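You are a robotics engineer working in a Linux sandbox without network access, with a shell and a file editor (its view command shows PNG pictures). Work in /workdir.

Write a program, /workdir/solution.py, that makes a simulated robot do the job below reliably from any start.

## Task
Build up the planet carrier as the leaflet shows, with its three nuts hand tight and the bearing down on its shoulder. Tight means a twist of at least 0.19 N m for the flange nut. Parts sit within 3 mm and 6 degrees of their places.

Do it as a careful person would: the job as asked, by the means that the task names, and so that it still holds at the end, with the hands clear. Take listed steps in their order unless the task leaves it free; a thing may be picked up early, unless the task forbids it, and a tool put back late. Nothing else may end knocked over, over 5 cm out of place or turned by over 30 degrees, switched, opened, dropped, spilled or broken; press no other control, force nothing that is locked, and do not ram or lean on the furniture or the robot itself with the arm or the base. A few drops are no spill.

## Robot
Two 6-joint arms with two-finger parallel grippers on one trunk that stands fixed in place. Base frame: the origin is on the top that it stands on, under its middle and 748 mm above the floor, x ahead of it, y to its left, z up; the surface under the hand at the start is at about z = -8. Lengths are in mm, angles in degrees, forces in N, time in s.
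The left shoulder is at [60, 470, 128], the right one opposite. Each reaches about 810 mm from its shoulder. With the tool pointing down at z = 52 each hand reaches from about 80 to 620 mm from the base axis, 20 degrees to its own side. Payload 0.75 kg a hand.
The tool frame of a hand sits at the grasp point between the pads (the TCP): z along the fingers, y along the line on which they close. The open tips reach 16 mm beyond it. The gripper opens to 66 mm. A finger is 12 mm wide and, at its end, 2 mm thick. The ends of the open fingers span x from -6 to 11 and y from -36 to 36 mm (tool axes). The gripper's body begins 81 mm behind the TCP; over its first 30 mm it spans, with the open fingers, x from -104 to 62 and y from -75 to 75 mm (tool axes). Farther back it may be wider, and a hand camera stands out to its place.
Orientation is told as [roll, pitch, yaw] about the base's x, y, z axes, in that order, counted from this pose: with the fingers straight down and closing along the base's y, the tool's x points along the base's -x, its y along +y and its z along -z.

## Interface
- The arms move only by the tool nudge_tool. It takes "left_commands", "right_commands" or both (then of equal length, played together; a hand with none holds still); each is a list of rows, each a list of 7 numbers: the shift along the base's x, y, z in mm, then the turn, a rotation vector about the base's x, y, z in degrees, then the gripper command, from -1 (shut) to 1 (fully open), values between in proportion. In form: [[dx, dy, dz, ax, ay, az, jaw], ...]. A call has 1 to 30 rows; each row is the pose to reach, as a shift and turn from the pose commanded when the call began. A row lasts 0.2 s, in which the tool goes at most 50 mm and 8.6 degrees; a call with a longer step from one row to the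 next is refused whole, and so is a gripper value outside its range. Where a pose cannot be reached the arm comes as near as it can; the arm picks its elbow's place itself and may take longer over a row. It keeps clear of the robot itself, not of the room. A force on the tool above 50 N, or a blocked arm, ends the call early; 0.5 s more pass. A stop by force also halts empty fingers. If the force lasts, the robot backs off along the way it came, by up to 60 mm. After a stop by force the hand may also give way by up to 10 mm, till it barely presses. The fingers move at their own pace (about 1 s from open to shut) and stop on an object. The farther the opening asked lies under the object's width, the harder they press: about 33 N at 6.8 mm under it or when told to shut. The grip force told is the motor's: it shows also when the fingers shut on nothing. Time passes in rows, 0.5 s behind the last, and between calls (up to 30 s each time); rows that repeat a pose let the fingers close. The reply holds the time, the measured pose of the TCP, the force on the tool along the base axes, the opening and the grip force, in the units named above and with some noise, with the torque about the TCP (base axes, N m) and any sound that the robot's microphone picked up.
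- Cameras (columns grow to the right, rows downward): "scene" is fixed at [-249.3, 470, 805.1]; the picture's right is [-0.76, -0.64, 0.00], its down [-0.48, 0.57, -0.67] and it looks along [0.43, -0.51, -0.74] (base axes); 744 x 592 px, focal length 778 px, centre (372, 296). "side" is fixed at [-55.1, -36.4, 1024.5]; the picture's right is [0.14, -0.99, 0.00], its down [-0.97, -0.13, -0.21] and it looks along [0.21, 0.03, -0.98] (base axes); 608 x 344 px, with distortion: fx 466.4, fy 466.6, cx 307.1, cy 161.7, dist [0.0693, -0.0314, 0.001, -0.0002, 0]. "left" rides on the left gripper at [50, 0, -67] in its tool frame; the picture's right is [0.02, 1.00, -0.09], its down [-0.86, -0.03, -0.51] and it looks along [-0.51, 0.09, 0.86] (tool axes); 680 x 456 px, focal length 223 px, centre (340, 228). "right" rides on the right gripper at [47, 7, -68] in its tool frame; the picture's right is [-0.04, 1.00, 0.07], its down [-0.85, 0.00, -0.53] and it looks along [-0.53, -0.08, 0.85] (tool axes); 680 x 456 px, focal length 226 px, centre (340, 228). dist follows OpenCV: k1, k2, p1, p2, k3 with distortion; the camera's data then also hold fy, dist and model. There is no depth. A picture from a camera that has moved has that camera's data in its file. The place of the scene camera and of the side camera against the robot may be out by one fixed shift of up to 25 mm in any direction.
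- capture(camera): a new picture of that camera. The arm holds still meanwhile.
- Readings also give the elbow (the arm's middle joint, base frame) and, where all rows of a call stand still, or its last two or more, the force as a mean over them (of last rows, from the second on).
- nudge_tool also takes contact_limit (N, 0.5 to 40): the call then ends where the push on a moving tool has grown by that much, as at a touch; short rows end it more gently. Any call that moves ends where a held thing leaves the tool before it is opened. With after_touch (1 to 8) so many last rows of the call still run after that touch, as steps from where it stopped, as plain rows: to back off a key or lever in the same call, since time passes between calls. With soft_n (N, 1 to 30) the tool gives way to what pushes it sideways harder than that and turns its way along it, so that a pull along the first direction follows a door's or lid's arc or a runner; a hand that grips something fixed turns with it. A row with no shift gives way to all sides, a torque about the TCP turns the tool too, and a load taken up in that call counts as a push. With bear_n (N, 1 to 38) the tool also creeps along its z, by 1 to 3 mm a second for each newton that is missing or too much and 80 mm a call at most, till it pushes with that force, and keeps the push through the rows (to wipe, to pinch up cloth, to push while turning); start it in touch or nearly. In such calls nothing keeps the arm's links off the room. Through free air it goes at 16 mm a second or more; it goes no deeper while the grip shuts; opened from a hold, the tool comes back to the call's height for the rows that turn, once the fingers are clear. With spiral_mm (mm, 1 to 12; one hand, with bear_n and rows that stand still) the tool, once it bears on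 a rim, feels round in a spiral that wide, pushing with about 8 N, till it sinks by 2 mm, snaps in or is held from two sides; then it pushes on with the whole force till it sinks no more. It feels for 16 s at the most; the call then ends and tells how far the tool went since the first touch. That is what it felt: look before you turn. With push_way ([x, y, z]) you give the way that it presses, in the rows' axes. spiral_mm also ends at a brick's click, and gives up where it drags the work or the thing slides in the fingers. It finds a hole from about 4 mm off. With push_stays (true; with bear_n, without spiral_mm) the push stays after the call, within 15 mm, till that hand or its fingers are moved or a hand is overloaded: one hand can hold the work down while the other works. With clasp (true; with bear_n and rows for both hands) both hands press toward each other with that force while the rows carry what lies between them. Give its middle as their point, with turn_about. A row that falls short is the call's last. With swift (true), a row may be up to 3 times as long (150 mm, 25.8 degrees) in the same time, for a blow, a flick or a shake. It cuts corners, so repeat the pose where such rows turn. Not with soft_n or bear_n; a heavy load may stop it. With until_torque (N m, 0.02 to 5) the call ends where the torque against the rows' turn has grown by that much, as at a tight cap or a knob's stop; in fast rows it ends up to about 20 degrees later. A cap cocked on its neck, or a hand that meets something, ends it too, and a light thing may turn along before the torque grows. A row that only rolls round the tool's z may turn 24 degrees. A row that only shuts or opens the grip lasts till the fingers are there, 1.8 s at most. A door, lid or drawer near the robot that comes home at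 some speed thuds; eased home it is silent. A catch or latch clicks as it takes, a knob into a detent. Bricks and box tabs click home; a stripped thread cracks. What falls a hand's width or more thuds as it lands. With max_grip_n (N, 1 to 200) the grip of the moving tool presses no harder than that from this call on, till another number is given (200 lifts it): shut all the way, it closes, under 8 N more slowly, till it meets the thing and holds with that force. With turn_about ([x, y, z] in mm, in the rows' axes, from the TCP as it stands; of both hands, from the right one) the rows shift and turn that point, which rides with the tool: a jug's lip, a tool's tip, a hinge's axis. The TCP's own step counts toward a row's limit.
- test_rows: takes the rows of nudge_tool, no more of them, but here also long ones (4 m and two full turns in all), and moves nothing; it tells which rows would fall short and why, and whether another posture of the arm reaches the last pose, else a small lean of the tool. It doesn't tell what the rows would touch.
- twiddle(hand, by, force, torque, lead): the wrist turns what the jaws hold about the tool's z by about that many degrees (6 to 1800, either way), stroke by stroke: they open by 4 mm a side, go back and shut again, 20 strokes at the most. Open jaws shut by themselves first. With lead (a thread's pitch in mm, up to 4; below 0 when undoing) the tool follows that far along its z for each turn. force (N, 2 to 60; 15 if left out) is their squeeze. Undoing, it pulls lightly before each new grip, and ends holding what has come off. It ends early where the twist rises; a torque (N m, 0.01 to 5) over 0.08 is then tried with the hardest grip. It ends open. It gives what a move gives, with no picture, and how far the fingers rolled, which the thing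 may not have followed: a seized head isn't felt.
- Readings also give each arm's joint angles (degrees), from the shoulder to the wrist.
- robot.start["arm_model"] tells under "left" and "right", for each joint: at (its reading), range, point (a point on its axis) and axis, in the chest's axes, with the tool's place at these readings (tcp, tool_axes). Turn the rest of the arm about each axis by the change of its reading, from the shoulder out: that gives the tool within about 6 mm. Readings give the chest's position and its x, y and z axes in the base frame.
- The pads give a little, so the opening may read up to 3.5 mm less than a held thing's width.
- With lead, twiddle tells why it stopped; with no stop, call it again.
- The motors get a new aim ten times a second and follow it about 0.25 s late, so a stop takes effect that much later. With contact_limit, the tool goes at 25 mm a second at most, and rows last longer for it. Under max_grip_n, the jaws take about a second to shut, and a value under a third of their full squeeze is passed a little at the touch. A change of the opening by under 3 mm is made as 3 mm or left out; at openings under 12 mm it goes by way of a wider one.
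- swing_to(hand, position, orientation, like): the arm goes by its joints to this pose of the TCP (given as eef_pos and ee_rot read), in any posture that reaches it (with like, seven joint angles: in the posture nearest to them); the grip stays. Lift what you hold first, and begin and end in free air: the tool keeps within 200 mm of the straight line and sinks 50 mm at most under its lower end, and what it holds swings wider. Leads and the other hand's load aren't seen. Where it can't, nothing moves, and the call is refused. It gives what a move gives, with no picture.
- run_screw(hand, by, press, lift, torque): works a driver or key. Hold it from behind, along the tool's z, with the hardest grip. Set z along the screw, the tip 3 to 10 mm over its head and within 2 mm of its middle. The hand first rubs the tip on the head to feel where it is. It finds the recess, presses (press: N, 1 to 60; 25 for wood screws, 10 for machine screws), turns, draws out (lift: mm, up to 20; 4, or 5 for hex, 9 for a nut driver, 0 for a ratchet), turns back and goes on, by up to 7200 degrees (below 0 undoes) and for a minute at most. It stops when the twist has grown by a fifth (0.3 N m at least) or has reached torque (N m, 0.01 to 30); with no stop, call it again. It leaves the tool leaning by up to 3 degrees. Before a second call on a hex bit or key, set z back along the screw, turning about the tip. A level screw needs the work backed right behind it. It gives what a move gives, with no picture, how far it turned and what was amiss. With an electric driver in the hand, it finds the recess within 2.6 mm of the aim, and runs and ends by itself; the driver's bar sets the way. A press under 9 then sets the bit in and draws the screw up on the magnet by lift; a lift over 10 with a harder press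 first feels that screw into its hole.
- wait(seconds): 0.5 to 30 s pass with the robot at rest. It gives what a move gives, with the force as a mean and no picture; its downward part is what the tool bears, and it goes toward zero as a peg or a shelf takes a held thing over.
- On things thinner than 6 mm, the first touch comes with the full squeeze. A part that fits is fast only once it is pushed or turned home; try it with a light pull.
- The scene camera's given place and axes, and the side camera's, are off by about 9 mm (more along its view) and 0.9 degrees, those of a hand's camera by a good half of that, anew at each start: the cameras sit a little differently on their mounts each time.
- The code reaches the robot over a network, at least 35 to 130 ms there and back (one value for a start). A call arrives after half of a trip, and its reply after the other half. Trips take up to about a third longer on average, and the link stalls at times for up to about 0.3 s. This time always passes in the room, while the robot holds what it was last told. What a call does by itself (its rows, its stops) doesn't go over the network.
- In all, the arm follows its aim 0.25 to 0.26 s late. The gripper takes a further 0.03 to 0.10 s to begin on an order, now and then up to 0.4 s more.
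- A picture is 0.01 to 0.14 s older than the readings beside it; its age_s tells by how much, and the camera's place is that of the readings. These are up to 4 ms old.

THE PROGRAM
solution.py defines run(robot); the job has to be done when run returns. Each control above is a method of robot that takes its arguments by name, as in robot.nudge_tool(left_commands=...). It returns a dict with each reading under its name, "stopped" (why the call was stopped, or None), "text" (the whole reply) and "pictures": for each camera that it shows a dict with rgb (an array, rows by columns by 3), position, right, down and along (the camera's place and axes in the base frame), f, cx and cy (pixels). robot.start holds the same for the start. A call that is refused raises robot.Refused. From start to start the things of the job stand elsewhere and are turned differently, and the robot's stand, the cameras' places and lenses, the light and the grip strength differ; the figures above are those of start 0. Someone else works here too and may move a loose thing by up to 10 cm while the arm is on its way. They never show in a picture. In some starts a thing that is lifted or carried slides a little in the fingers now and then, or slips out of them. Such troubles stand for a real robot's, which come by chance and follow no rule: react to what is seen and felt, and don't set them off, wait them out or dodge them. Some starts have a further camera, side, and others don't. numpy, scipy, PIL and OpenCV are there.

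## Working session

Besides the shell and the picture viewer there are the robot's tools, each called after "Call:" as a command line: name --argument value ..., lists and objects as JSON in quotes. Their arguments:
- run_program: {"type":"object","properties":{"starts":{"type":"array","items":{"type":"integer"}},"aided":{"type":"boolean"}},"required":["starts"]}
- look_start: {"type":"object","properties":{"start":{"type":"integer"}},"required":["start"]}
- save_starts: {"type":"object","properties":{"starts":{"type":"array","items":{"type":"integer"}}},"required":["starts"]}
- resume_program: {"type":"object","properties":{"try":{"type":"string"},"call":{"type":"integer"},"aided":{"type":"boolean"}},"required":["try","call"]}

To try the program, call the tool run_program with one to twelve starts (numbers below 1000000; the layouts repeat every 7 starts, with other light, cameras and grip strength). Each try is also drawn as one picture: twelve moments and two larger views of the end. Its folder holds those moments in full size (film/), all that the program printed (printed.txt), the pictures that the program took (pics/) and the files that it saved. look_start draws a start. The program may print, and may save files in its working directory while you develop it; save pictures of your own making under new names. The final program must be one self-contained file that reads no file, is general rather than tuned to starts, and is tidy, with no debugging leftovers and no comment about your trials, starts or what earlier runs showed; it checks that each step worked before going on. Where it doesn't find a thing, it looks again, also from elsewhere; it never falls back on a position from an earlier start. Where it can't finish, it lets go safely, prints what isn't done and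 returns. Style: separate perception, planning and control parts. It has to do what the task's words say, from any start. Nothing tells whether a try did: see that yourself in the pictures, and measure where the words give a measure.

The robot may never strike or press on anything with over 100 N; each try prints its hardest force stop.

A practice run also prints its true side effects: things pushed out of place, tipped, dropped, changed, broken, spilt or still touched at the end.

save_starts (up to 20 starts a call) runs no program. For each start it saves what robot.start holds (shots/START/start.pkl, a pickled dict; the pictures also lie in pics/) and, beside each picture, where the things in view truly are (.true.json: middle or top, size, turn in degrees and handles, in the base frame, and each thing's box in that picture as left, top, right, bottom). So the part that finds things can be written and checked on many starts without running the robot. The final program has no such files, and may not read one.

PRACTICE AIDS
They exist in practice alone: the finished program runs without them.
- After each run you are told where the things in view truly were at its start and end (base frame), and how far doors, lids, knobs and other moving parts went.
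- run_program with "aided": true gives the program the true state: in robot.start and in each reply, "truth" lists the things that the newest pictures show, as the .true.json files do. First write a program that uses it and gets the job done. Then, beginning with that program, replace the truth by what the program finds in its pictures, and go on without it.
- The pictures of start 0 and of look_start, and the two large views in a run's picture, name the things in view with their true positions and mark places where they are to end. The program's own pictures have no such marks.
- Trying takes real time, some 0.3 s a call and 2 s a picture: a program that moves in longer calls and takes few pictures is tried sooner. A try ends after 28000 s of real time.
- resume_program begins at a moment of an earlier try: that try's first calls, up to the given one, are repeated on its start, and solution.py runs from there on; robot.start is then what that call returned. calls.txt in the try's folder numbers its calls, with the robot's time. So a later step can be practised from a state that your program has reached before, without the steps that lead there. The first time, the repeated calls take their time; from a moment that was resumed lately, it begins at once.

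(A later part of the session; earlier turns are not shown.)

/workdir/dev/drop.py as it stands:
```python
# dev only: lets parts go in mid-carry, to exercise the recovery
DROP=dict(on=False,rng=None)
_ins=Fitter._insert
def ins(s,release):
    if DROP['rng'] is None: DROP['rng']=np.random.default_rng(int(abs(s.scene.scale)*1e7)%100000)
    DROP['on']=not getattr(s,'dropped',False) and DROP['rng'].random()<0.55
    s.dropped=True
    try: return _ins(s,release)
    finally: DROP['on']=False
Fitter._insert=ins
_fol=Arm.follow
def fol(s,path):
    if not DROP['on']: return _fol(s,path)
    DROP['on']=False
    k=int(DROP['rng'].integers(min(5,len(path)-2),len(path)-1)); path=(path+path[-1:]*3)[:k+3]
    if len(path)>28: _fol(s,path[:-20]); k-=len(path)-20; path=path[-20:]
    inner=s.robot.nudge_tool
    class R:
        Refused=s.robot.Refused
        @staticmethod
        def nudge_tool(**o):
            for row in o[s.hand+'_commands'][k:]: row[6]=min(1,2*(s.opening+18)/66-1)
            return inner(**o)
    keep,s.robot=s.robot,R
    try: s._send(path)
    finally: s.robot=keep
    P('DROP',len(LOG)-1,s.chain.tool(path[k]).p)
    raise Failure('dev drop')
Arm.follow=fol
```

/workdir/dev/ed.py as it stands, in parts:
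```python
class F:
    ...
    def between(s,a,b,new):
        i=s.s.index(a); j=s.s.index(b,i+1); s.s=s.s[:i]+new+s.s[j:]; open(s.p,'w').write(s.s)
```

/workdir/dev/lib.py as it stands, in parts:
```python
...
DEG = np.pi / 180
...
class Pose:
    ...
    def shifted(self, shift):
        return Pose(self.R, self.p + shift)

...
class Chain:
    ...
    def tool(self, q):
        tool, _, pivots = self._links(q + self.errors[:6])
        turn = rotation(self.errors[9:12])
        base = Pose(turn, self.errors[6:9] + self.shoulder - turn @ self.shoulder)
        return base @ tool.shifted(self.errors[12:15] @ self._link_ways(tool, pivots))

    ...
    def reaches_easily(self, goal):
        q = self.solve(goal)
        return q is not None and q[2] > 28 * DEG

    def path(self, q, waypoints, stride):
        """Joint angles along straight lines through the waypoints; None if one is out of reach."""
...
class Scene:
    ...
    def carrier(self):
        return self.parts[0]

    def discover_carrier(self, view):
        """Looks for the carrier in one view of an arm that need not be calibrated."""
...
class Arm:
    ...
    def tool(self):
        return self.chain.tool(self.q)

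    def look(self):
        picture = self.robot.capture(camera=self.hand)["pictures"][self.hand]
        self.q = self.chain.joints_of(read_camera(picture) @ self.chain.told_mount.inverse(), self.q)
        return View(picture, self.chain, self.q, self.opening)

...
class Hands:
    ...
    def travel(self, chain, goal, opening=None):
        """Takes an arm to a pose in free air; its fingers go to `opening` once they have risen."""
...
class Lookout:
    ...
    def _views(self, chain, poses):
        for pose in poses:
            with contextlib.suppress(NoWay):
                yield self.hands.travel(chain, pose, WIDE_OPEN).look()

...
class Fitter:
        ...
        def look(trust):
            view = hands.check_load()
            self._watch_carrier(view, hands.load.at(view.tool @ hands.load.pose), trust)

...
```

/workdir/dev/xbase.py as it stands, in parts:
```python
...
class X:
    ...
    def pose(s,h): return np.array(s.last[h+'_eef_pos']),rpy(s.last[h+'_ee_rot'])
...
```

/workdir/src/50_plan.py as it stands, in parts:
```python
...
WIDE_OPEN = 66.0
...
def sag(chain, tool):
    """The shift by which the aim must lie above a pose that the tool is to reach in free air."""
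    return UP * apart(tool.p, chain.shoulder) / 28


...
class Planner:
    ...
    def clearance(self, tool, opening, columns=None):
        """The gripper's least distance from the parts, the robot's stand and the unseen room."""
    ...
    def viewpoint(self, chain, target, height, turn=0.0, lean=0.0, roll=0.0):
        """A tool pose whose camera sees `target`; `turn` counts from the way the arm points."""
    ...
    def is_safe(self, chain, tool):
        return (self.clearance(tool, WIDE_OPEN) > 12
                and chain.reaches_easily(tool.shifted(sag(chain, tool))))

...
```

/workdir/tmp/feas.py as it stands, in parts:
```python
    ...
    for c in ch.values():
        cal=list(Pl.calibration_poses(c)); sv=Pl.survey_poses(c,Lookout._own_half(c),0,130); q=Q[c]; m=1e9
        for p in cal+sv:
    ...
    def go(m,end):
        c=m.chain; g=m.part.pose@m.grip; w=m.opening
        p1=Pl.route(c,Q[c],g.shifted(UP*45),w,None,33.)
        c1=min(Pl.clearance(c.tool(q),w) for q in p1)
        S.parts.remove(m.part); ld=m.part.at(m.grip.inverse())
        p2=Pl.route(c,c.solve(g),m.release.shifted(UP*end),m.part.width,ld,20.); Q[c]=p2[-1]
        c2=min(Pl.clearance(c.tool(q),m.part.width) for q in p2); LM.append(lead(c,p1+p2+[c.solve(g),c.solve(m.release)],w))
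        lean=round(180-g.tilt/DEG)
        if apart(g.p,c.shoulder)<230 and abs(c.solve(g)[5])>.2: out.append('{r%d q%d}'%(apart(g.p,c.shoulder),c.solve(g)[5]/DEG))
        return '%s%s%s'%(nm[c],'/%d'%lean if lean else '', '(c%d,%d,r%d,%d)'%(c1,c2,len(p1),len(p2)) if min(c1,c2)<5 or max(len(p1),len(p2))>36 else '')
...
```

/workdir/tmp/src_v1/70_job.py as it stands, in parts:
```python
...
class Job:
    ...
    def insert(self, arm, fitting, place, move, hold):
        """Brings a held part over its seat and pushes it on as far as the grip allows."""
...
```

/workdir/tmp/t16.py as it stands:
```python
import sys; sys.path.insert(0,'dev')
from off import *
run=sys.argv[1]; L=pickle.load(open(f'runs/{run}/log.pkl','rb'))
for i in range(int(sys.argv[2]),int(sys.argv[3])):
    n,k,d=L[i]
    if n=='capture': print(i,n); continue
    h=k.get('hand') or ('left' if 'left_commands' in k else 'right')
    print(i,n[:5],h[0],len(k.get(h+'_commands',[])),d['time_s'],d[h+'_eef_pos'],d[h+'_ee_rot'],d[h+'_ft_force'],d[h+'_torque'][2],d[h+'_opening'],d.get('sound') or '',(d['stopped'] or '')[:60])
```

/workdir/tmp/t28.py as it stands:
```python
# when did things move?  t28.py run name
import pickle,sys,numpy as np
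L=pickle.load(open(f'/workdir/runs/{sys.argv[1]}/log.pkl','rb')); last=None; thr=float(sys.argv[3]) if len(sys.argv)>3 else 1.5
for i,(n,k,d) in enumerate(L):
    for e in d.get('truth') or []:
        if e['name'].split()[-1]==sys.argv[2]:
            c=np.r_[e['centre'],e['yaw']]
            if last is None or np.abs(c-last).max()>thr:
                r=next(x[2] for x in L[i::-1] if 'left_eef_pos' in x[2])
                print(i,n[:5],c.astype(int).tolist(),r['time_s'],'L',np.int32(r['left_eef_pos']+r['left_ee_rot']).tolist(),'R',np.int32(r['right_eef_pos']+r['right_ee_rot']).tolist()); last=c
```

```bash
cd /workdir; for r in 023_start{16,17,19,27,28,29,33} 018_start2; do echo $r; python tmp/t28.py $r leaflet 0.4 | tail -n +2 | cut -c1-130; done; sed 's/LM.append(lead(c,p1+p2+\[c.solve(g),c.solve(m.release)\],w))/LM.append(lead(c,p1+p2+[c.solve(g),c.solve(m.release)],w)); print(m.part.shape.name,m.part.pose.p,round(lead(c,p1,w)),round(lead(c,[c.solve(g)],w)),round(lead(c,p2,w)),round(lead(c,[c.solve(m.release)],w)))/' tmp/feas.py > tmp/feas4.py; python tmp/feas4.py 2
```

```text
023_start16
1198 nudge [424, 147, 117, -74] 1390.3 L [252, 113, 108, 1, 4, -17] R [183, -291, 191, 0, 1, 54]
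1400 nudge [429, 149, 117, -74] 1610.7 L [254, 174, 114, 1, 3, -22] R [182, -291, 190, 0, 1, 53]
1619 nudge [430, 149, 117, -75] 1849.9 L [252, 197, 116, 0, 4, -27] R [182, -291, 191, 0, 1, 53]
1806 nudge [444, 152, 117, -77] 2053.0 L [252, 199, 114, -1, 3, -58] R [182, -291, 191, 0, 1, 53]
2146 nudge [444, 153, 117, -77] 2437.7 L [271, 268, 68, 1, -1, 157] R [182, -294, 187, 0, 2, 53]
023_start17
023_start19
023_start27
023_start28
023_start29
023_start33
018_start2
45 nudge [418, 146, 117, -73] 55.0 L [296, 345, 128, -3, 12, -78] R [190, -292, 198, 0, 0, 53]
pin [ 62. 198.  -7.] 146 187 127 89
pin [ 41. 150.  -7.] 140 194 154 117
pin [  2. 231.  -7.] 166 219 176 138
bush [128. 170.  -7.] 164 132 133 84
bush [113. 236.  -7.] 137 127 139 115
bush [ 92. 291.  -7.] 159 130 141 136
gear [232. 158.  -7.] 75 42 55 74
gear [170. 266.  -7.] 94 63 75 84
gear [250. 384.  -7.] 29 12 18 117
cover [ 205. -234.   -7.] 211 180 153 110
nut [  24. -221.   -7.] 153 281 132 92
nut [  76. -305.   -7.] 132 272 176 137
nut [  8. -83.  -7.] 176 295 141 119
nut [125. -90.  -7.] 163 177 169 131
bearing [ 271. -346.   -7.] 173 170 141 110
2 cal11 sv10 h123 L38 cal12 sv10 h123 L114 pin l l l bush l l l gear l l {r209 q-61} l cover r nut r[179] r[325] shift:r/32(c4,4,r38,42)o14 t0 r[330] bearing r L12 14s
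```

```bash
cd /workdir; python - <<'E'
import sys; sys.path.insert(0,'dev'); from ed import F
f=F('50')
f.between('''    def is_safe(self''','''    # ---- routes''','''    def first_safe(self, chain, choices):
        """A list of the first of the poses that the arm can safely take, if there is one."""
        safe = (tool for tool in choices if self.clearance(tool, WIDE_OPEN) > 12
                and chain.reaches_easily(tool.shifted(sag(chain, tool))))
        return list(itertools.islice(safe, 1))

    def calibration_poses(self, chain):
        """Views of the carrier in which each wrist joint takes several angles."""
        variants = itertools.cycle([(140, 5, 0), (108, -8, 14), (120, 20, -14), (105, 0, 0),
                                    (128, 16, 16), (112, -6, -16)])
        for turn, (height, *tilt) in zip(np.linspace(-120, 120, 18), variants):
            yield from self.first_safe(chain, (
                self.viewpoint(chain, self.scene.carrier.pose.p, height + more, *np.radians([turn, *tilt]))
                for more in (0, 20)))

    def survey_poses(self, chain, targets, turn, lowest):
        """For each target the lowest safe view from right above it, if there is one."""
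        for target in targets:
            yield from self.first_safe(chain, (
                self.viewpoint(chain, target, height, (turn + more) * DEG, 12 * DEG)
                for height in range(lowest, 231, 30) for more in (0, 25, -25, 50, -50, 80, -80)))

''')
f=F('70')
f('''            if self.planner.is_safe(chain, pose):
                view = self.hands.travel(chain, pose).look()
                if self.scene.discover_carrier(view):
''','''            for view in self._views(chain, self.planner.first_safe(chain, [pose])):
                if self.scene.discover_carrier(view):
''')
E
cat dev/ed.py; grep -n "is_safe" src/*; sed -n '/def first_safe/,/def route/p' src/50_plan.py | tail -12
sed -i 's/sv=Pl.survey_poses(c,Lookout._own_half(c),0,130)/sv=list(Pl.survey_poses(c,Lookout._own_half(c),0,130))/' tmp/feas.py; sed -i 's/<0.55/<0.35/' dev/drop.py;  dev/build.sh dev/dev.py dev/job.py dev/drop.py; python tmp/feas.py 1 2 | cut -c1-100
```

```text
class F:
    def __init__(s,n):
        import glob
        s.p=glob.glob(f'/workdir/src/{n}*.py')[0] if not n.endswith('.py') else '/workdir/'+n; s.s=open(s.p).read()
    def __call__(s,a,b):
        assert a in s.s,('MISSING',a)
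        s.s=s.s.replace(a,b); open(s.p,'w').write(s.s)
    def between(s,a,b,new):
        i=s.s.index(a); j=s.s.index(b,i+1); s.s=s.s[:i]+new+s.s[j:]; open(s.p,'w').write(s.s)
                for more in (0, 20)))

    def survey_poses(self, chain, targets, turn, lowest):
        """For each target the lowest safe view from right above it, if there is one."""
        for target in targets:
            yield from self.first_safe(chain, (
                self.viewpoint(chain, target, height, (turn + more) * DEG, 12 * DEG)
                for height in range(lowest, 231, 30) for more in (0, 25, -25, 50, -50, 80, -80)))

    # ---- routes ----------------------------------------------------------------------------------

    def route(self, chain, q, goal, opening, load, stride):
1 cal9 sv10 h126 L173 cal14 sv10 h126 L161 pin l/8 shift:l/24o13 t0 r shift:l/16o13 t0 r bush r l l/
2 cal12 sv10 h123 L38 cal11 sv10 h123 L114 pin l l l bush l l l gear l l {r209 q-61} l cover r nut r
```

Call:
run_program --starts '[35,36,37,38,39,40,41,44]' --aided true

```text
start 35: the program ran to its end; ended at 2476 s after 1868 calls; force stops 0; side effects: none; picture: runs/024_start35/film.png
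truly, at the start (base frame, mm): planet pin middle [13.0, 131.0, 15.0], turned -48.0 degrees; flanged bush middle [65.0, 132.0, 6.0], turned -73.0 degrees; planet gear middle [268.0, 180.0, 4.0], turned -90.0 degrees; planet pin middle [25.0, 200.0, 15.0], turned -117.0 degrees; flanged bush middle [164.0, 147.0, 6.0], turned -113.0 degrees; planet gear middle [240.0, 276.0, 4.0], turned -117.0 degrees; planet pin middle [83.0, 243.0, 15.0], turned -98.0 degrees; flanged bush middle [142.0, 235.0, 6.0], turned -108.0 degrees; planet gear middle [272.0, 342.0, 4.0], turned -28.0 degrees; carrier cover middle [206.0, -212.0, 13.0], turned -66.0 degrees; blue-sealed bearing middle [185.0, -370.0, -1.0], turned -119.0 degrees; flange nut middle [17.0, -185.0, -1.0], turned -105.0 degrees; flange nut middle [71.0, -242.0, -1.0], turned -97.0 degrees; flange nut middle [68.0, -292.0, -1.0], turned -85.0 degrees; leaflet middle [485.0, 49.0, 129.0], turned -82.0 degrees; planet carrier middle [183.0, -40.0, 25.0], turned -130.0 degrees
truly, at the end (base frame, mm): planet pin middle [141.0, -55.0, 18.0], turned -43.0 degrees; flanged bush middle [191.0, 3.0, 21.0], turned -59.0 degrees; planet gear middle [216.0, -69.0, 22.0], turned -175.0 degrees; planet pin middle [216.0, -69.0, 18.0], turned 71.0 degrees; flanged bush middle [216.0, -69.0, 21.0], turned -151.0 degrees; planet gear middle [191.0, 3.0, 22.0], turned -90.0 degrees; planet pin middle [191.0, 3.0, 18.0], turned 46.0 degrees; flanged bush middle [141.0, -55.0, 21.0], turned -117.0 degrees; planet gear middle [141.0, -55.0, 22.0], turned -16.0 degrees; carrier cover middle [183.0, -40.0, 56.0], turned -10.0 degrees; blue-sealed bearing middle [183.0, -40.0, 66.0], turned -83.0 degrees; flange nut middle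 [235.0, -21.0, 49.0], turned -146.0 degrees; flange nut middle [140.0, -4.0, 49.0], turned 36.0 degrees; flange nut middle [173.0, -95.0, 49.0], turned -85.0 degrees; planet carrier middle [183.0, -40.0, 25.0], turned -130.0 degrees; leaflet middle [485.0, 49.0, 129.0], turned -82.0 degrees
120 dev drop
147 help pin 90
277 dev drop
310 help pin 90
445 dev drop
466 help pin 90
727 dev drop
846 dev drop
tamp gear 20.2
tamp gear 14.8
twist 0.43
1341 dev drop
1368 help nut 180
1420 help nut 101
twist 0.38
1619 dev drop
twist 0.39
1764 dev drop
tamp bearing 0.3
The carrier is built up.

start 36: the program ran to its end; ended at 2652 s after 1990 calls; force stops 0; side effects: none; picture: runs/024_start36/film.png
truly, at the start (base frame, mm): planet pin middle [77.0, 27.0, 17.0], turned -42.0 degrees; flanged bush middle [149.0, 44.0, 8.0], turned -101.0 degrees; planet gear middle [273.0, 51.0, 7.0], turned -43.0 degrees; planet pin middle [197.0, 217.0, 17.0], turned -94.0 degrees; flanged bush middle [104.0, 110.0, 8.0], turned -68.0 degrees; planet gear middle [281.0, 183.0, 7.0], turned -81.0 degrees; planet pin middle [39.0, 90.0, 17.0], turned -62.0 degrees; flanged bush middle [7.0, 217.0, 8.0], turned -81.0 degrees; planet gear middle [178.0, 269.0, 7.0], turned -17.0 degrees; carrier cover middle [295.0, -251.0, 15.0], turned -59.0 degrees; blue-sealed bearing middle [216.0, -459.0, 2.0], turned -51.0 degrees; flange nut middle [54.0, -96.0, 2.0], turned -101.0 degrees; flange nut middle [33.0, -261.0, 2.0], turned -54.0 degrees; flange nut middle [120.0, -237.0, 2.0], turned -95.0 degrees; leaflet middle [522.0, -101.0, 127.0], turned -92.0 degrees; planet carrier middle [230.0, -57.0, 25.0], turned -105.0 degrees
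truly, at the end (base frame, mm): planet pin middle [278.0, 118.0, 18.0], turned -139.0 degrees; flanged bush middle [241.0, 175.0, 21.0], turned -5.0 degrees; planet gear middle [241.0, 175.0, 23.0], turned -160.0 degrees; planet pin middle [241.0, 175.0, 18.0], turned 144.0 degrees; flanged bush middle [211.0, 115.0, 21.0], turned -32.0 degrees; planet gear middle [211.0, 115.0, 23.0], turned 119.0 degrees; planet pin middle [210.0, 115.0, 18.0], turned 7.0 degrees; flanged bush middle [277.0, 118.0, 21.0], turned -102.0 degrees; planet gear middle [278.0, 118.0, 23.0], turned -76.0 degrees; carrier cover middle [243.0, 136.0, 53.0], turned 123.0 degrees; blue-sealed bearing middle [216.0, -459.0, 2.0], turned -51.0 degrees; flange nut middle [54.0, -96.0, 2.0], turned -101.0 degrees; flange nut middle [33.0, -261.0, 2.0], turned -54.0 degrees; flange nut middle [199.0, 158.0, 46.0], turned 179.0 degrees; planet carrier middle [243.0, 136.0, 25.0], turned 3.0 degrees; leaflet middle [522.0, -101.0, 127.0], turned -92.0 degrees
158 help pin 0
261 help pin 0
338 dev drop
365 help pin 90
557 the arm stopped in row 7 (left hand): the held thing left the tool; th
666 the arm stopped in row 6 (left hand): the held thing left the tool; th
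767 dev drop
812 help gear 73
tamp gear 14.4
972 dev drop
tamp gear 16.5
tamp gear 16.2
1247 dev drop
1401 the carrier has moved
1475 the arm stopped in row 5 (left hand): the held thing left the tool; th
1529 the arm stopped in row 7 (left hand): the held thing left the tool; th
1582 the arm stopped in row 5 (left hand): the held thing left the tool; th
1631 the arm stopped in row 7 (left hand): the held thing left the tool; th
1683 the arm stopped in row 9 (left hand): the held thing left the tool; th
1733 the arm stopped in row 6 (left hand): the held thing left the tool; th
1795 the arm stopped in row 7 (left hand): the held thing left the tool; th
1855 the arm stopped in row 6 (left hand): the held thing left the tool; th
1926 the arm stopped in row 6 (left hand): the held thing left the tool; th
1986 the arm stopped in row 5 (left hand): the held thing left the tool; th
Stopped, because the arm stopped in row 5 (left hand): the held thing left the tool; the commanded pose is now the measured one. Not mounted: 1 x bearing, 3 x nut.

start 37: the program ran to its end; ended at 2298 s after 1719 calls; force stops 0; side effects: none; picture: runs/024_start37/film.png
truly, at the start (base frame, mm): planet pin middle [41.0, 150.0, 15.0], turned -67.0 degrees; flanged bush middle [128.0, 170.0, 5.0], turned -100.0 degrees; planet gear middle [232.0, 158.0, 4.0], turned -69.0 degrees; planet pin middle [62.0, 198.0, 15.0], turned -106.0 degrees; flanged bush middle [113.0, 236.0, 5.0], turned -108.0 degrees; planet gear middle [170.0, 266.0, 4.0], turned -87.0 degrees; planet pin middle [2.0, 231.0, 15.0], turned -112.0 degrees; flanged bush middle [92.0, 291.0, 5.0], turned -117.0 degrees; planet gear middle [250.0, 384.0, 4.0], turned -37.0 degrees; carrier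 cover middle [205.0, -234.0, 13.0], turned -73.0 degrees; blue-sealed bearing middle [271.0, -346.0, -1.0], turned -78.0 degrees; flange nut middle [8.0, -83.0, -1.0], turned -34.0 degrees; flange nut middle [24.0, -221.0, -1.0], turned -81.0 degrees; flange nut middle [76.0, -305.0, -1.0], turned -127.0 degrees; leaflet middle [417.0, 145.0, 117.0], turned -72.0 degrees; planet carrier middle [218.0, -6.0, 24.0], turned -99.0 degrees
truly, at the end (base frame, mm): planet pin middle [205.0, 27.0, 17.0], turned 94.0 degrees; flanged bush middle [261.0, -17.0, 19.0], turned -146.0 degrees; planet gear middle [261.0, -17.0, 21.0], turned -81.0 degrees; planet pin middle [261.0, -17.0, 17.0], turned -31.0 degrees; flanged bush middle [205.0, 27.0, 19.0], turned -45.0 degrees; planet gear middle [205.0, 27.0, 21.0], turned -43.0 degrees; planet pin middle [195.0, -44.0, 17.0], turned -69.0 degrees; flanged bush middle [195.0, -44.0, 19.0], turned -96.0 degrees; planet gear middle [195.0, -44.0, 21.0], turned 11.0 degrees; carrier cover middle [221.0, -11.0, 53.0], turned -98.0 degrees; blue-sealed bearing middle [221.0, -11.0, 61.0], turned 94.0 degrees; flange nut middle [240.0, -60.0, 46.0], turned 48.0 degrees; flange nut middle [252.0, 30.0, 46.0], turned -144.0 degrees; flange nut middle [168.0, -4.0, 46.0], turned 112.0 degrees; leaflet middle [417.0, 145.0, 117.0], turned -72.0 degrees; planet carrier middle [220.0, -11.0, 24.0], turned -98.0 degrees
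120 dev drop
161 help pin 90
295 dev drop
322 help pin 90
490 the bush is gone
530 dev drop
557 help bush 104
821 dev drop
twist 0.33
twist 0.33
1346 help nut 0
1420 dev drop
1465 help nut 101
twist 0.3
tamp bearing -0.0
The carrier is built up.

start 38: the program ran to its end; ended at 2023 s after 1519 calls; force stops 0; side effects: none; picture: runs/024_start38/film.png
truly, at the start (base frame, mm): planet pin middle [206.0, 202.0, 16.0], turned -106.0 degrees; flanged bush middle [77.0, 130.0, 7.0], turned -111.0 degrees; planet gear middle [242.0, 130.0, 6.0], turned -89.0 degrees; planet pin middle [38.0, 158.0, 16.0], turned -100.0 degrees; flanged bush middle [118.0, 213.0, 7.0], turned -64.0 degrees; planet gear middle [277.0, 230.0, 6.0], turned -96.0 degrees; planet pin middle [87.0, 299.0, 16.0], turned -85.0 degrees; flanged bush middle [315.0, 282.0, 7.0], turned -97.0 degrees; planet gear middle [236.0, 326.0, 6.0], turned -74.0 degrees; carrier cover middle [188.0, -174.0, 14.0], turned -88.0 degrees; blue-sealed bearing middle [209.0, -387.0, 1.0], turned -74.0 degrees; flange nut middle [53.0, -119.0, 2.0], turned -112.0 degrees; flange nut middle [-4.0, -199.0, 2.0], turned -67.0 degrees; flange nut middle [55.0, -308.0, 2.0], turned -83.0 degrees; leaflet middle [462.0, -23.0, 136.0], turned -80.0 degrees; planet carrier middle [201.0, -19.0, 24.0], turned -67.0 degrees
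truly, at the end (base frame, mm): planet pin middle [241.0, -46.0, 18.0], turned -137.0 degrees; flanged bush middle [185.0, -11.0, 20.0], turned 155.0 degrees; planet gear middle [241.0, -47.0, 22.0], turned -126.0 degrees; planet pin middle [185.0, -11.0, 18.0], turned -91.0 degrees; flanged bush middle [241.0, -47.0, 20.0], turned -86.0 degrees; planet gear middle [185.0, -11.0, 22.0], turned -16.0 degrees; planet pin middle [183.0, -78.0, 18.0], turned -59.0 degrees; flanged bush middle [182.0, -77.0, 20.0], turned 30.0 degrees; planet gear middle [183.0, -77.0, 22.0], turned -72.0 degrees; carrier cover middle [203.0, -45.0, 51.0], turned -92.0 degrees; blue-sealed bearing middle [203.0, -45.0, 59.0], turned -26.0 degrees; flange nut middle [229.0, -4.0, 45.0], turned 138.0 degrees; flange nut middle [155.0, -44.0, 45.0], turned 19.0 degrees; flange nut middle [226.0, -88.0, 45.0], turned -160.0 degrees; planet carrier middle [203.0, -45.0, 24.0], turned -92.0 degrees; leaflet middle [462.0, -23.0, 136.0], turned -80.0 degrees
117 dev drop
172 help pin 90
300 dev drop
337 help pin 90
507 the bush has moved
911 dev drop
twist 0.31
1150 dev drop
twist 0.3
twist 0.3
tamp bearing 11.7
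The carrier is built up.

start 39: the program ran to its end; ended at 1928 s after 1410 calls; force stops 0; side effects: none; picture: runs/024_start39/film.png
truly, at the start (base frame, mm): planet pin middle [59.0, 129.0, 11.0], turned -76.0 degrees; flanged bush middle [20.0, 106.0, 3.0], turned -58.0 degrees; planet gear middle [215.0, 135.0, 1.0], turned -67.0 degrees; planet pin middle [66.0, 188.0, 11.0], turned -100.0 degrees; flanged bush middle [166.0, 206.0, 3.0], turned -52.0 degrees; planet gear middle [272.0, 273.0, 1.0], turned -101.0 degrees; planet pin middle [73.0, 260.0, 11.0], turned -92.0 degrees; flanged bush middle [108.0, 300.0, 3.0], turned -80.0 degrees; planet gear middle [180.0, 371.0, 1.0], turned -130.0 degrees; carrier cover middle [207.0, -210.0, 9.0], turned -81.0 degrees; blue-sealed bearing middle [316.0, -318.0, -3.0], turned -51.0 degrees; flange nut middle [132.0, -88.0, -3.0], turned -97.0 degrees; flange nut middle [21.0, -229.0, -3.0], turned -48.0 degrees; flange nut middle [56.0, -206.0, -3.0], turned -44.0 degrees; planet carrier middle [223.0, -6.0, 20.0], turned -132.0 degrees; leaflet middle [457.0, 44.0, 132.0], turned -98.0 degrees
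truly, at the end (base frame, mm): planet pin middle [253.0, -33.0, 13.0], turned -87.0 degrees; flanged bush middle [186.0, -19.0, 16.0], turned 43.0 degrees; planet gear middle [253.0, -33.0, 18.0], turned -45.0 degrees; planet pin middle [231.0, 32.0, 13.0], turned -51.0 degrees; flanged bush middle [253.0, -33.0, 16.0], turned -97.0 degrees; planet gear middle [232.0, 32.0, 18.0], turned -43.0 degrees; planet pin middle [186.0, -19.0, 13.0], turned -83.0 degrees; flanged bush middle [231.0, 32.0, 16.0], turned -52.0 degrees; planet gear middle [186.0, -19.0, 18.0], turned 119.0 degrees; carrier cover middle [223.0, -7.0, 48.0], turned -11.0 degrees; blue-sealed bearing middle [223.0, -7.0, 56.0], turned -155.0 degrees; flange nut middle [271.0, 9.0, 41.0], turned -82.0 degrees; flange nut middle [213.0, -55.0, 41.0], turned 96.0 degrees; flange nut middle [186.0, 27.0, 41.0], turned 153.0 degrees; planet carrier middle [224.0, -6.0, 20.0], turned -132.0 degrees; leaflet middle [457.0, 44.0, 132.0], turned -98.0 degrees
286 dev drop
426 help bush 0
430 the bush is gone
444 help bush 0
572 dev drop
tamp gear 15.4
699 dev drop
tamp gear 17.3
817 dev drop
tamp gear 15.1
twist 0.31
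twist 0.34
twist 0.34
tamp bearing 0.0
The carrier is built up.

start 40: the program ran to its end; ended at 1085 s after 735 calls; force stops 0; side effects: none; picture: runs/024_start40/film.png
truly, at the start (base frame, mm): planet pin middle [74.0, 164.0, 16.0], turned -116.0 degrees; flanged bush middle [226.0, 139.0, 6.0], turned -114.0 degrees; planet gear middle [300.0, 132.0, 5.0], turned -80.0 degrees; planet pin middle [74.0, 220.0, 16.0], turned -96.0 degrees; flanged bush middle [0.0, 213.0, 6.0], turned -68.0 degrees; planet gear middle [299.0, 252.0, 5.0], turned -86.0 degrees; planet pin middle [177.0, 230.0, 16.0], turned -98.0 degrees; flanged bush middle [74.0, 314.0, 6.0], turned -44.0 degrees; planet gear middle [178.0, 384.0, 5.0], turned -71.0 degrees; carrier cover middle [262.0, -213.0, 14.0], turned -49.0 degrees; blue-sealed bearing middle [319.0, -336.0, 0.0], turned -115.0 degrees; flange nut middle [85.0, -39.0, 0.0], turned -84.0 degrees; flange nut middle [29.0, -179.0, 0.0], turned -86.0 degrees; flange nut middle [40.0, -224.0, 0.0], turned -92.0 degrees; leaflet middle [492.0, 93.0, 126.0], turned -81.0 degrees; planet carrier middle [213.0, 14.0, 25.0], turned -95.0 degrees
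truly, at the end (base frame, mm): planet pin middle [193.0, 52.0, 18.0], turned -124.0 degrees; flanged bush middle [255.0, 11.0, 21.0], turned 167.0 degrees; planet gear middle [452.0, -239.0, 19.0], turned -73.0 degrees; planet pin middle [189.0, -22.0, 18.0], turned -64.0 degrees; flanged bush middle [193.0, 52.0, 21.0], turned -84.0 degrees; planet gear middle [299.0, 252.0, 5.0], turned -86.0 degrees; planet pin middle [255.0, 11.0, 18.0], turned -112.0 degrees; flanged bush middle [189.0, -22.0, 21.0], turned -7.0 degrees; planet gear middle [178.0, 384.0, 5.0], turned -71.0 degrees; carrier cover middle [262.0, -213.0, 14.0], turned -49.0 degrees; blue-sealed bearing middle [319.0, -336.0, 0.0], turned -115.0 degrees; flange nut middle [85.0, -39.0, 0.0], turned -84.0 degrees; flange nut middle [29.0, -179.0, 0.0], turned -86.0 degrees; flange nut middle [40.0, -224.0, 0.0], turned -92.0 degrees; planet carrier middle [212.0, 13.0, 25.0], turned -94.0 degrees; leaflet middle [494.0, 93.0, 126.0], turned -81.0 degrees
280 dev drop
307 help bush 6
503 dev drop
603 dev drop
Stopped, because a gear is nowhere to be seen. Not mounted: 1 x cover, 1 x bearing, 3 x gear, 3 x nut.

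start 41: the program ran to its end; ended at 1830 s after 1390 calls; force stops 0; side effects: none; picture: runs/024_start41/film.png
truly, at the start (base frame, mm): planet pin middle [73.0, 182.0, 16.0], turned -97.0 degrees; flanged bush middle [188.0, 120.0, 6.0], turned -78.0 degrees; planet gear middle [270.0, 146.0, 5.0], turned -85.0 degrees; planet pin middle [18.0, 145.0, 16.0], turned -72.0 degrees; flanged bush middle [126.0, 262.0, 6.0], turned -107.0 degrees; planet gear middle [270.0, 254.0, 5.0], turned -109.0 degrees; planet pin middle [93.0, 219.0, 16.0], turned -135.0 degrees; flanged bush middle [112.0, 324.0, 6.0], turned -75.0 degrees; planet gear middle [319.0, 343.0, 5.0], turned -48.0 degrees; carrier cover middle [248.0, -206.0, 14.0], turned -89.0 degrees; blue-sealed bearing middle [191.0, -341.0, 0.0], turned -95.0 degrees; flange nut middle [73.0, -130.0, 1.0], turned -95.0 degrees; flange nut middle [23.0, -129.0, 1.0], turned -123.0 degrees; flange nut middle [23.0, -180.0, 1.0], turned -128.0 degrees; leaflet middle [453.0, 61.0, 135.0], turned -93.0 degrees; planet carrier middle [175.0, -30.0, 24.0], turned -74.0 degrees
truly, at the end (base frame, mm): planet pin middle [216.0, -36.0, 18.0], turned -91.0 degrees; flanged bush middle [216.0, -36.0, 20.0], turned -91.0 degrees; planet gear middle [216.0, -36.0, 22.0], turned 51.0 degrees; planet pin middle [161.0, -78.0, 18.0], turned 171.0 degrees; flanged bush middle [151.0, -9.0, 20.0], turned -150.0 degrees; planet gear middle [151.0, -8.0, 22.0], turned -52.0 degrees; planet pin middle [151.0, -9.0, 18.0], turned -167.0 degrees; flanged bush middle [160.0, -78.0, 20.0], turned -47.0 degrees; planet gear middle [160.0, -78.0, 22.0], turned 30.0 degrees; carrier cover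 middle [176.0, -41.0, 53.0], turned -82.0 degrees; blue-sealed bearing middle [176.0, -41.0, 61.0], turned -68.0 degrees; flange nut middle [195.0, 6.0, 46.0], turned -96.0 degrees; flange nut middle [125.0, -48.0, 46.0], turned -156.0 degrees; flange nut middle [207.0, -82.0, 46.0], turned -154.0 degrees; planet carrier middle [176.0, -41.0, 24.0], turned -82.0 degrees; leaflet middle [453.0, 61.0, 135.0], turned -93.0 degrees
214 dev drop
255 help pin 90
555 dev drop
731 dev drop
755 the gear is gone
tamp gear 9.7
twist 0.36
1031 dev drop
twist 0.42
twist 0.32
1303 dev drop
tamp bearing 0.0
The carrier is built up.

start 44: the program ran to its end; ended at 1821 s after 1462 calls; force stops 0; side effects: none; picture: runs/024_start44/film.png
truly, at the start (base frame, mm): planet pin middle [41.0, 150.0, 15.0], turned -67.0 degrees; flanged bush middle [128.0, 170.0, 5.0], turned -100.0 degrees; planet gear middle [232.0, 158.0, 4.0], turned -69.0 degrees; planet pin middle [62.0, 198.0, 15.0], turned -106.0 degrees; flanged bush middle [113.0, 236.0, 5.0], turned -108.0 degrees; planet gear middle [170.0, 266.0, 4.0], turned -87.0 degrees; planet pin middle [2.0, 231.0, 15.0], turned -112.0 degrees; flanged bush middle [92.0, 291.0, 5.0], turned -117.0 degrees; planet gear middle [250.0, 384.0, 4.0], turned -37.0 degrees; carrier cover middle [205.0, -234.0, 13.0], turned -73.0 degrees; blue-sealed bearing middle [271.0, -346.0, -1.0], turned -78.0 degrees; flange nut middle [8.0, -83.0, -1.0], turned -34.0 degrees; flange nut middle [24.0, -221.0, -1.0], turned -81.0 degrees; flange nut middle [76.0, -305.0, -1.0], turned -127.0 degrees; planet carrier middle [218.0, -6.0, 24.0], turned -99.0 degrees; leaflet middle [417.0, 145.0, 117.0], turned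 -72.0 degrees
truly, at the end (base frame, mm): planet pin middle [220.0, 42.0, 17.0], turned -41.0 degrees; flanged bush middle [262.0, -16.0, 19.0], turned -120.0 degrees; planet gear middle [262.0, -16.0, 21.0], turned -96.0 degrees; planet pin middle [262.0, -16.0, 17.0], turned -108.0 degrees; flanged bush middle [220.0, 42.0, 19.0], turned -52.0 degrees; planet gear middle [220.0, 42.0, 21.0], turned -27.0 degrees; planet pin middle [191.0, -24.0, 17.0], turned -95.0 degrees; flanged bush middle [191.0, -23.0, 19.0], turned -113.0 degrees; planet gear middle [191.0, -23.0, 21.0], turned -6.0 degrees; carrier cover middle [224.0, 1.0, 53.0], turned -113.0 degrees; blue-sealed bearing middle [224.0, 1.0, 61.0], turned 173.0 degrees; flange nut middle [230.0, -51.0, 46.0], turned 38.0 degrees; flange nut middle [266.0, 31.0, 46.0], turned -82.0 degrees; flange nut middle [176.0, 22.0, 46.0], turned 99.0 degrees; leaflet middle [417.0, 145.0, 117.0], turned -72.0 degrees; planet carrier middle [224.0, 1.0, 24.0], turned -114.0 degrees
234 dev drop
255 help pin 90
tamp gear 16.0
637 dev drop
tamp gear 17.8
tamp gear 17.0
twist 0.31
twist 0.33
1154 help nut 0
1227 dev drop
twist 0.3
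tamp bearing 0.1
The carrier is built up.
```

```bash
cd /workdir; python tmp/t28.py 024_start36 carrier 4 | cut -c1-130; L=$(grep -n "TAKE.*nut" runs/024_start36/dbg.txt | head -1 | cut -d: -f1); sed -n "${L},$((L+125))p" runs/024_start36/dbg.txt | grep -v "^  press" | cut -c1-130
```

```text
0 start [230, -57, 25, -105] 0.0 L [349, 42, 206, 1, 0, 0] R [308, -282, 274, 0, 1, 0]
738 nudge [231, -52, 25, -107] 937.1 L [198, -77, 33, 1, 0, 131] R [192, -304, 197, -5, 3, 51]
1312 nudge [237, -48, 25, -108] 1684.0 L [183, 283, 201, -2, 0, -57] R [280, -19, 66, 4, -1, -98]
1334 nudge [237, -42, 25, -107] 1718.5 L [183, 283, 201, -2, 0, -57] R [280, -11, 63, 2, -2, -99]
1355 nudge [234, -34, 25, -106] 1750.5 L [183, 283, 201, -2, 0, -57] R [277, -3, 62, 2, -1, -98]
1372 nudge [235, -29, 25, -104] 1774.0 L [183, 283, 201, -2, 0, -57] R [276, 2, 60, 2, -1, -98]
1390 nudge [233, -23, 25, -103] 1823.9 L [183, 283, 201, -2, 0, -57] R [274, 8, 58, 2, -1, -98]
1397 nudge [225, 48, 25, 166] 1845.3 L [183, 283, 201, -2, 0, -57] R [269, 10, 58, -3, 0, 2]
1398 nudge [303, 45, 25, 66] 1850.0 L [183, 283, 201, -2, 0, -57] R [271, 11, 58, 1, -1, -97]
1475 nudge [298, 53, 25, 67] 1993.0 L [264, 30, 117, -2, 0, -94] R [187, -304, 196, -4, 4, 51]
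1529 nudge [292, 60, 25, 57] 2060.9 L [260, 34, 117, -1, 2, 3] R [186, -304, 196, -4, 4, 51]
1582 nudge [286, 70, 25, 55] 2127.8 L [247, 45, 113, 0, 2, 2] R [186, -304, 196, -4, 4, 51]
1631 nudge [281, 75, 25, 50] 2192.8 L [240, 55, 113, 2, 2, 51] R [186, -304, 196, -4, 4, 51]
1683 nudge [284, 80, 25, 26] 2261.9 L [247, 79, 116, 0, 2, -21] R [186, -304, 196, -4, 4, 51]
1733 nudge [276, 91, 25, 20] 2324.8 L [239, 90, 116, -1, 2, -28] R [186, -304, 196, -4, 4, 51]
1795 nudge [270, 102, 25, 11] 2403.8 L [236, 105, 115, -1, 2, -38] R [186, -304, 196, -4, 4, 51]
1855 nudge [259, 115, 25, 8] 2481.9 L [226, 121, 117, -1, 1, -39] R [186, -304, 196, -4, 4, 51]
1926 nudge [249, 126, 25, 3] 2569.7 L [216, 136, 117, -1, 1, -45] R [186, -304, 196, -4, 4, 51]
1986 nudge [243, 136, 25, 3] 2645.9 L [207, 148, 116, -1, 2, -24] R [186, -304, 196, -4, 4, 51]
TAKE 1230 right nut [ 124.79 -232.57   -3.91] [ 76.  -9. 136.  -4.  57.  22.]
follow nut [ 0.41 -0.08  0.23] -0.5 0.76 0.76
follow nut [-0.31 -0.2   0.09] 0.3 0.8 0.8
shut [-0.08 -1.54 -0.13] -0.9435305560209155
follow nut [ 0.6  -0.71 -0.06] -0.5 0.75 0.76
DROP 1247 [ 206.19 -115.28   99.86]
FAILURE 1247 dev drop
refresh carrier [-0.28  0.33  0.25] 3 0.78
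refresh nut [-0.37  0.19 -0.08] 3 0.8
scan nut [([186.0, -149.0, 2.0], 0, 19, 0.65), ([191.0, -145.0, 7.0], 101, -178, 0.27), ([186.0, -147.0, 6.0], 101, -19, 0.24), ([
  scan 20 took 5 6 3
scan nut [([187.0, -149.0, 3.0], 0, -14, 0.68), ([187.0, -153.0, 7.0], 101, 61, 0.19), ([186.0, -150.0, 7.0], 101, 41, 0.18), ([18
  scan 21 took 1 1 3
FOUND 1268 nut [ 186.57 -148.66    2.5 ] 0
  truth [-4.6 -5.3 -0.5] 0
TAKE 1270 right nut [ 186.57 -148.66   -3.63] [ 70.   7. 115.  -4.  61.  26.]
follow nut [-0.07 -0.03 -0.03] -0.7 0.78 0.78
follow nut [ 0.21 -0.25  0.05] 0.8 0.76 0.76
shut [ 0.2  -0.08  0.11] -0.9435305560209155
follow nut [-0.1  -0.36  0.01] -0.7 0.76 0.76
hold nut [ 0.13 -0.05 -0.07] [ 0.05 -0.01  0.31] 0.68 0.69
follow carrier [-0.08  0.07  0.08] -0.0 0.79 0.79
hold nut [ 0.07  0.   -0.09] [-0.01 -0.   -2.74] 0.68 0.7
follow carrier [ 0.13 -0.13  0.  ] 0.1 0.82 0.81
above 1302 [-0.22 -0.56  1.56] [65. 34. 70. -4. 78. 26.]
entered [-0.28 -0.03 -4.04] 0.8
pressed 9.8
follow carrier [0.24 1.   0.15] -0.2 0.77 0.79
on_seat nut 9.49 0.71 0.1
range -164.05167111620824 165.94832888379173
stroke 1312 165 6.3 0.04 15.1
follow carrier [1.73 2.4  0.09] 0.2 0.61 0.61
on_seat nut 7.88 0.86 0.1
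regrip [ 0.6  -0.48 -0.72] [-0.07 -0.23  0.13] 15.1
stroke 1326 165 3.9 0.05 15.1
follow carrier [ 2.    3.07 -0.04] 0.4 0.63 0.63
on_seat nut 6.64 0.82 0.1
regrip [ 0.35  0.16 -0.87] [0.29 0.21 0.16] 15.1
stroke 1334 165 -0.2 0.07 15.1
follow carrier [-2.03  3.54 -0.03] 0.8 0.63 0.63
on_seat nut 5.25 0.76 0.0
regrip [-1.04 -0.94 -0.91] [ 0.1   0.14 -0.06] 15.1
stroke 1347 165 2.6 0.07 15.1
follow carrier [-0.43  3.52 -0.09] 0.8 0.65 0.65
on_seat nut 4.12 0.75 0.0
regrip [0.08 0.05 0.24] [ 0.58  0.2  -0.  ] 15.1
stroke 1355 165 0.3 0.0 15.1
follow carrier [-1.93  4.4   0.1 ] 0.7 0.68 0.68
on_seat nut 2.75 0.73 0.0
regrip [0.58 0.73 1.07] [ 0.65 -0.26 -0.08] 15.1
stroke 1372 165 3.4 0.04 15.1
follow carrier [ 0.27  4.52 -0.16] 1.2 0.67 0.67
on_seat nut 1.74 0.8 0.0
regrip [-0.58  0.28  0.59] [ 0.44  0.03 -0.04] 15.1
stroke 1381 165 0.3 0.06 15.1
follow carrier [-0.88  4.81  0.15] 0.8 0.66 0.66
on_seat nut 0.72 0.75 0.0
regrip [-0.31 -0.38 -0.14] [ 1.06  0.4  -0.33] 15.1
stroke 1390 165 0.3 0.07 15.1
follow carrier [-1.39  1.6   0.08] -0.0 0.64 0.65
on_seat nut -0.36 0.78 0.1
regrip [-0.7  -1.09  0.37] [ 0.83  0.65 -0.04] 15.1
stroke 1398 165 0.4 0.24 15.1
follow carrier [-0.15 -0.64 -0.38] -0.1 0.01 0.02
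FAILURE 1401 the carrier has moved
refresh carrier [-4.28  4.15  0.02] 3 0.02
gone carrier [235.4  -17.18  -3.2 ]
scan carrier [([292.0, 63.0, 33.0], 0, 143, 0.1), ([290.0, 23.0, 33.0], 0, -138, 0.06), ([243.0, -55.0, 33.0], 0, 57, 0.03), ([172
  scan 22 took 4 6 3
scan carrier [([306.0, 53.0, 33.0], 0, -16, 0.66), ([283.0, 31.0, 33.0], 0, 134, 0.11), ([292.0, 53.0, 33.0], 0, 62, 0.1), ([302.0
  scan 23 took 25 35 4
scan carrier [([306.0, 52.0, 33.0], 0, 176, 0.76)]
  scan 24 took 0 1 2
FOUND 1431 carrier [305.93  52.29  32.85] 0
  truth [-1.9 -7.3 -7.8] 0
on_seat nut -0.96 0.07 0.0
scan nut [([266.0, 22.0, 45.0], 0, 33, 0.63), ([266.0, 22.0, 45.0], 0, 34, 0.63), ([266.0, 22.0, 45.0], 0, 36, 0.63), ([266.0, 22.
  scan 25 took 5 7 3
scan nut [([266.0, 22.0, 45.0], 0, 43, 0.58), ([266.0, 22.0, 45.0], 0, 40, 0.58), ([266.0, 22.0, 45.0], 0, 40, 0.58), ([266.0, 22.
  scan 26 took 1 1 3
FOUND 1449 nut [266.4   22.15  45.1 ] 0
  truth [-2.4 -6.1  0.9] 0
TAKE 1451 left nut [266.4   22.15  38.97] [ 66.  31.  70.   2.  80. -33.]
follow nut [-0.24  0.06  0.13] 1.0 0.77 0.77
follow nut [-0.21  0.2   0.18] 0.5 0.76 0.76
shut [0.14 1.02 0.29] -0.9435305560209155
follow nut [0.35 0.17 0.16] 0.3 0.75 0.75
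STOP stopped in row 5 (left hand): the held thing left the tool; the commanded pose is now the measured one
FAILURE 1475 the arm stopped in row 5 (left hand): the held thing left the tool; the commanded pose is now the measured one
refresh carrier [-5.74  7.26  0.04] 3 0.77
on_seat nut -1.22 0.07 0.0
scan nut [([261.0, 29.0, 45.0], 0, 29, 0.6), ([261.0, 29.0, 45.0], 0, 29, 0.6), ([261.0, 29.0, 45.0], 0, 30, 0.6), ([261.0, 29.0, 
  scan 27 took 5 7 3
scan nut [([261.0, 30.0, 45.0], 0, 11, 0.66), ([261.0, 30.0, 45.0], 0, 10, 0.66), ([261.0, 30.0, 45.0], 0, 10, 0.66), ([261.0, 30.
  scan 28 took 1 1 3
FOUND 1503 nut [261.07  29.53  45.46] 0
  truth [-2.1 -6.5  0.5] 0
TAKE 1505 left nut [261.07  29.53  39.32] [66. 29. 73.  2. 79. 88.]
follow nut [-0.18 -0.37  0.15] -0.0 0.76 0.76
follow nut [-0.07  0.02  0.19] 1.1 0.79 0.79
shut [ 0.35 -0.57 -0.89] -0.9435305560209155
follow nut [ 0.39 -0.83  0.14] 1.2 0.72 0.72
STOP stopped in row 7 (left hand): the held thing left the tool; the commanded pose is now the measured one
FAILURE 1529 the arm stopped in row 7 (left hand): the held thing left the tool; the commanded pose is now the measured one
refresh carrier [-6.17  6.77 -0.03] 3 0.77
on_seat nut -1.64 0.06 0.0
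scan nut [([250.0, 44.0, 45.0], 0, 33, 0.64), ([250.0, 44.0, 45.0], 0, 34, 0.64), ([250.0, 44.0, 45.0], 0, 35, 0.64), ([250.0, 44.
  scan 29 took 5 7 3
scan nut [([250.0, 44.0, 45.0], 0, 0, 0.65), ([250.0, 44.0, 45.0], 0, -2, 0.65), ([250.0, 44.0, 45.0], 0, -1, 0.65), ([250.0, 44.0
  scan 30 took 1 1 3
FOUND 1557 nut [250.42  43.67  45.42] 0
  truth [-2.4 -6.7  0.6] 0
TAKE 1559 left nut [250.41  43.67  39.29] [66. 25. 78.  2. 77. 79.]
follow nut [-0.2   0.18  0.16] -0.1 0.8 0.8
follow nut [ 0.07 -0.34  0.19] 0.8 0.73 0.74
shut [ 0.13 -0.11  0.11] -0.9435305560209155
follow nut [-0.2  -0.12  0.12] 0.8 0.72 0.72
STOP stopped in row 5 (left hand): the held thing left the tool; the commanded pose is now the measured one
FAILURE 1582 the arm stopped in row 5 (left hand): the held thing left the tool; the commanded pose is now the measured one
refresh carrier [-6.63  7.78 -0.26] 3 0.3
on_seat nut -0.42 0.1 0.0
scan nut [([243.0, 55.0, 45.0], 0, -13, 0.6), ([243.0, 55.0, 45.0], 0, -14, 0.6), ([254.0, 100.0, 49.0], 101, 48, 0.22), ([243.0, 
  scan 31 took 5 7 3
scan nut [([243.0, 55.0, 46.0], 0, -12, 0.59), ([243.0, 53.0, 46.0], 162, -42, 0.27), ([243.0, 53.0, 60.0], 0, -171, 0.12), ([243.
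```

```bash
cd /workdir; python tmp/t16.py 024_start36 1378 1400 | cut -c1-140; for r in runs/02[34]_start*; do echo -n "$r: "; awk '/^STOP.*torque/{s=1} /^on_seat nut/{ if(s){printf "[%s > %s] ", last, $3; s=0}; last=$3}' $r/dbg.txt; echo; done
```

```text
1378 nudge r 3 1783.1 [276.4, 2.6, 60.9] [4.2, 1.7, -158.9] [0.3, -1.0, 1.0] 0.06 15.1  
1379 nudge r 20 1787.8 [276.6, 3.0, 60.8] [-1.4, 5.0, 101.8] [-1.5, -6.4, -0.9] 0.06 15.1  
1380 nudge r 20 1792.4 [275.6, 5.8, 59.9] [-3.7, -0.8, 2.2] [1.3, 2.5, 0.3] 0.08 15.1  
1381 nudge r 20 1797.0 [275.4, 6.7, 59.5] [2.2, -1.9, -98.0] [3.1, 7.3, 0.3] 0.06 15.1  
1382 nudge r 3 1798.4 [275.8, 6.9, 59.9] [2.5, -1.4, -98.4] [3.0, 7.0, -0.1] -0.01 33.2  
1383 nudge r 14 1801.8 [277.3, 7.3, 59.0] [3.6, 2.0, -159.0] [3.9, 7.4, 0.2] -0.01 33.2  
1384 capture
1385 nudge r 2 1803.2 [276.4, 6.3, 59.2] [3.8, 1.7, -158.5] [2.4, 5.1, -1.4] -0.02 33.2  
1386 nudge r 2 1804.2 [275.8, 7.3, 59.1] [3.4, 1.6, -158.5] [1.8, 5.2, -0.1] 0.0 33.2  
1387 nudge r 3 1805.8 [275.3, 7.1, 59.1] [3.5, 1.5, -158.5] [1.1, 0.7, 0.3] -0.01 15.1  
1388 nudge r 21 1814.6 [274.0, 4.9, 59.2] [-1.2, 4.7, 98.4] [-2.7, -6.6, -1.9] 0.08 15.1  
1389 nudge r 20 1819.3 [273.7, 7.2, 58.5] [-3.3, -0.4, 0.3] [3.5, 5.9, 1.2] 0.03 15.1  
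1390 nudge r 20 1823.9 [274.0, 8.9, 58.0] [2.0, -1.8, -98.2] [2.4, 6.5, 0.3] 0.07 15.1  
1391 nudge r 3 1825.3 [274.0, 9.0, 58.0] [2.0, -1.8, -98.3] [2.5, 4.5, -0.4] 0.04 33.2  
1392 nudge r 14 1828.7 [275.5, 9.0, 58.5] [3.4, 1.7, -159.2] [3.0, 7.8, 0.2] -0.05 33.2  
1393 capture
1394 nudge r 2 1830.1 [275.1, 9.3, 58.5] [3.4, 1.7, -158.8] [3.0, 4.2, -0.7] -0.02 33.2  
1395 nudge r 3 1831.7 [273.6, 8.1, 58.6] [3.6, 1.2, -158.6] [1.1, 0.4, 0.8] -0.03 15.1  
1396 nudge r 20 1837.5 [272.7, 5.9, 59.0] [-0.8, 4.7, 101.8] [-1.2, -6.4, -1.0] 0.11 15.1  
1397 nudge r 20 1845.3 [269.7, 10.5, 58.4] [-3.4, -0.1, 2.6] [1.5, 4.9, 0.0] 0.21 15.1  
1398 nudge r 20 1850.0 [271.2, 11.2, 58.3] [1.6, -1.4, -97.6] [3.1, 7.9, 0.4] 0.24 15.1  
1399 nudge r 3 1851.4 [271.3, 10.6, 57.1] [1.7, -1.3, -97.8] [2.5, 7.3, 0.4] 0.07 33.2  
runs/023_start16: [-0.49 > -0.64] [-0.2 > -0.67] [-0.58 > -0.37] 
runs/023_start17: [-0.09 > -0.18] [-0.23 > -1.35] [0.83 > -0.74] 
runs/023_start19: [0.73 > -0.92] [-0.06 > 0.07] [0.85 > -1.45] 
runs/023_start27: [0.54 > -1.46] [-0.53 > -0.8] [0.16 > -0.63] 
runs/023_start28: [-0.19 > -0.61] [-0.89 > -1.27] [-0.54 > -0.67] 
runs/023_start29: [-0.19 > -1.48] [-0.38 > -0.9] [-0.93 > -1.18] 
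runs/023_start32: 
runs/023_start33: [-0.21 > 0.16] [2.02 > -0.29] [1.15 > -1.01] 
runs/024_start35: [0.37 > -0.47] [-0.43 > -0.55] [-0.07 > -0.25] 
runs/024_start36: 
runs/024_start37: [1.1 > -1.09] [0.11 > -0.59] [-0.14 > -0.07] 
runs/024_start38: [-0.43 > -0.29] [-0.54 > -1.27] [2.12 > -0.52] 
runs/024_start39: [0.24 > -1.51] [-0.91 > -0.92] [-0.4 > -0.18] 
runs/024_start40: 
runs/024_start41: [0.14 > -0.62] [-0.15 > 0.12] [-0.0 > -0.46] 
runs/024_start44: [0.28 > -1.0] [-0.24 > -1.04] [-0.45 > -0.6] 
```

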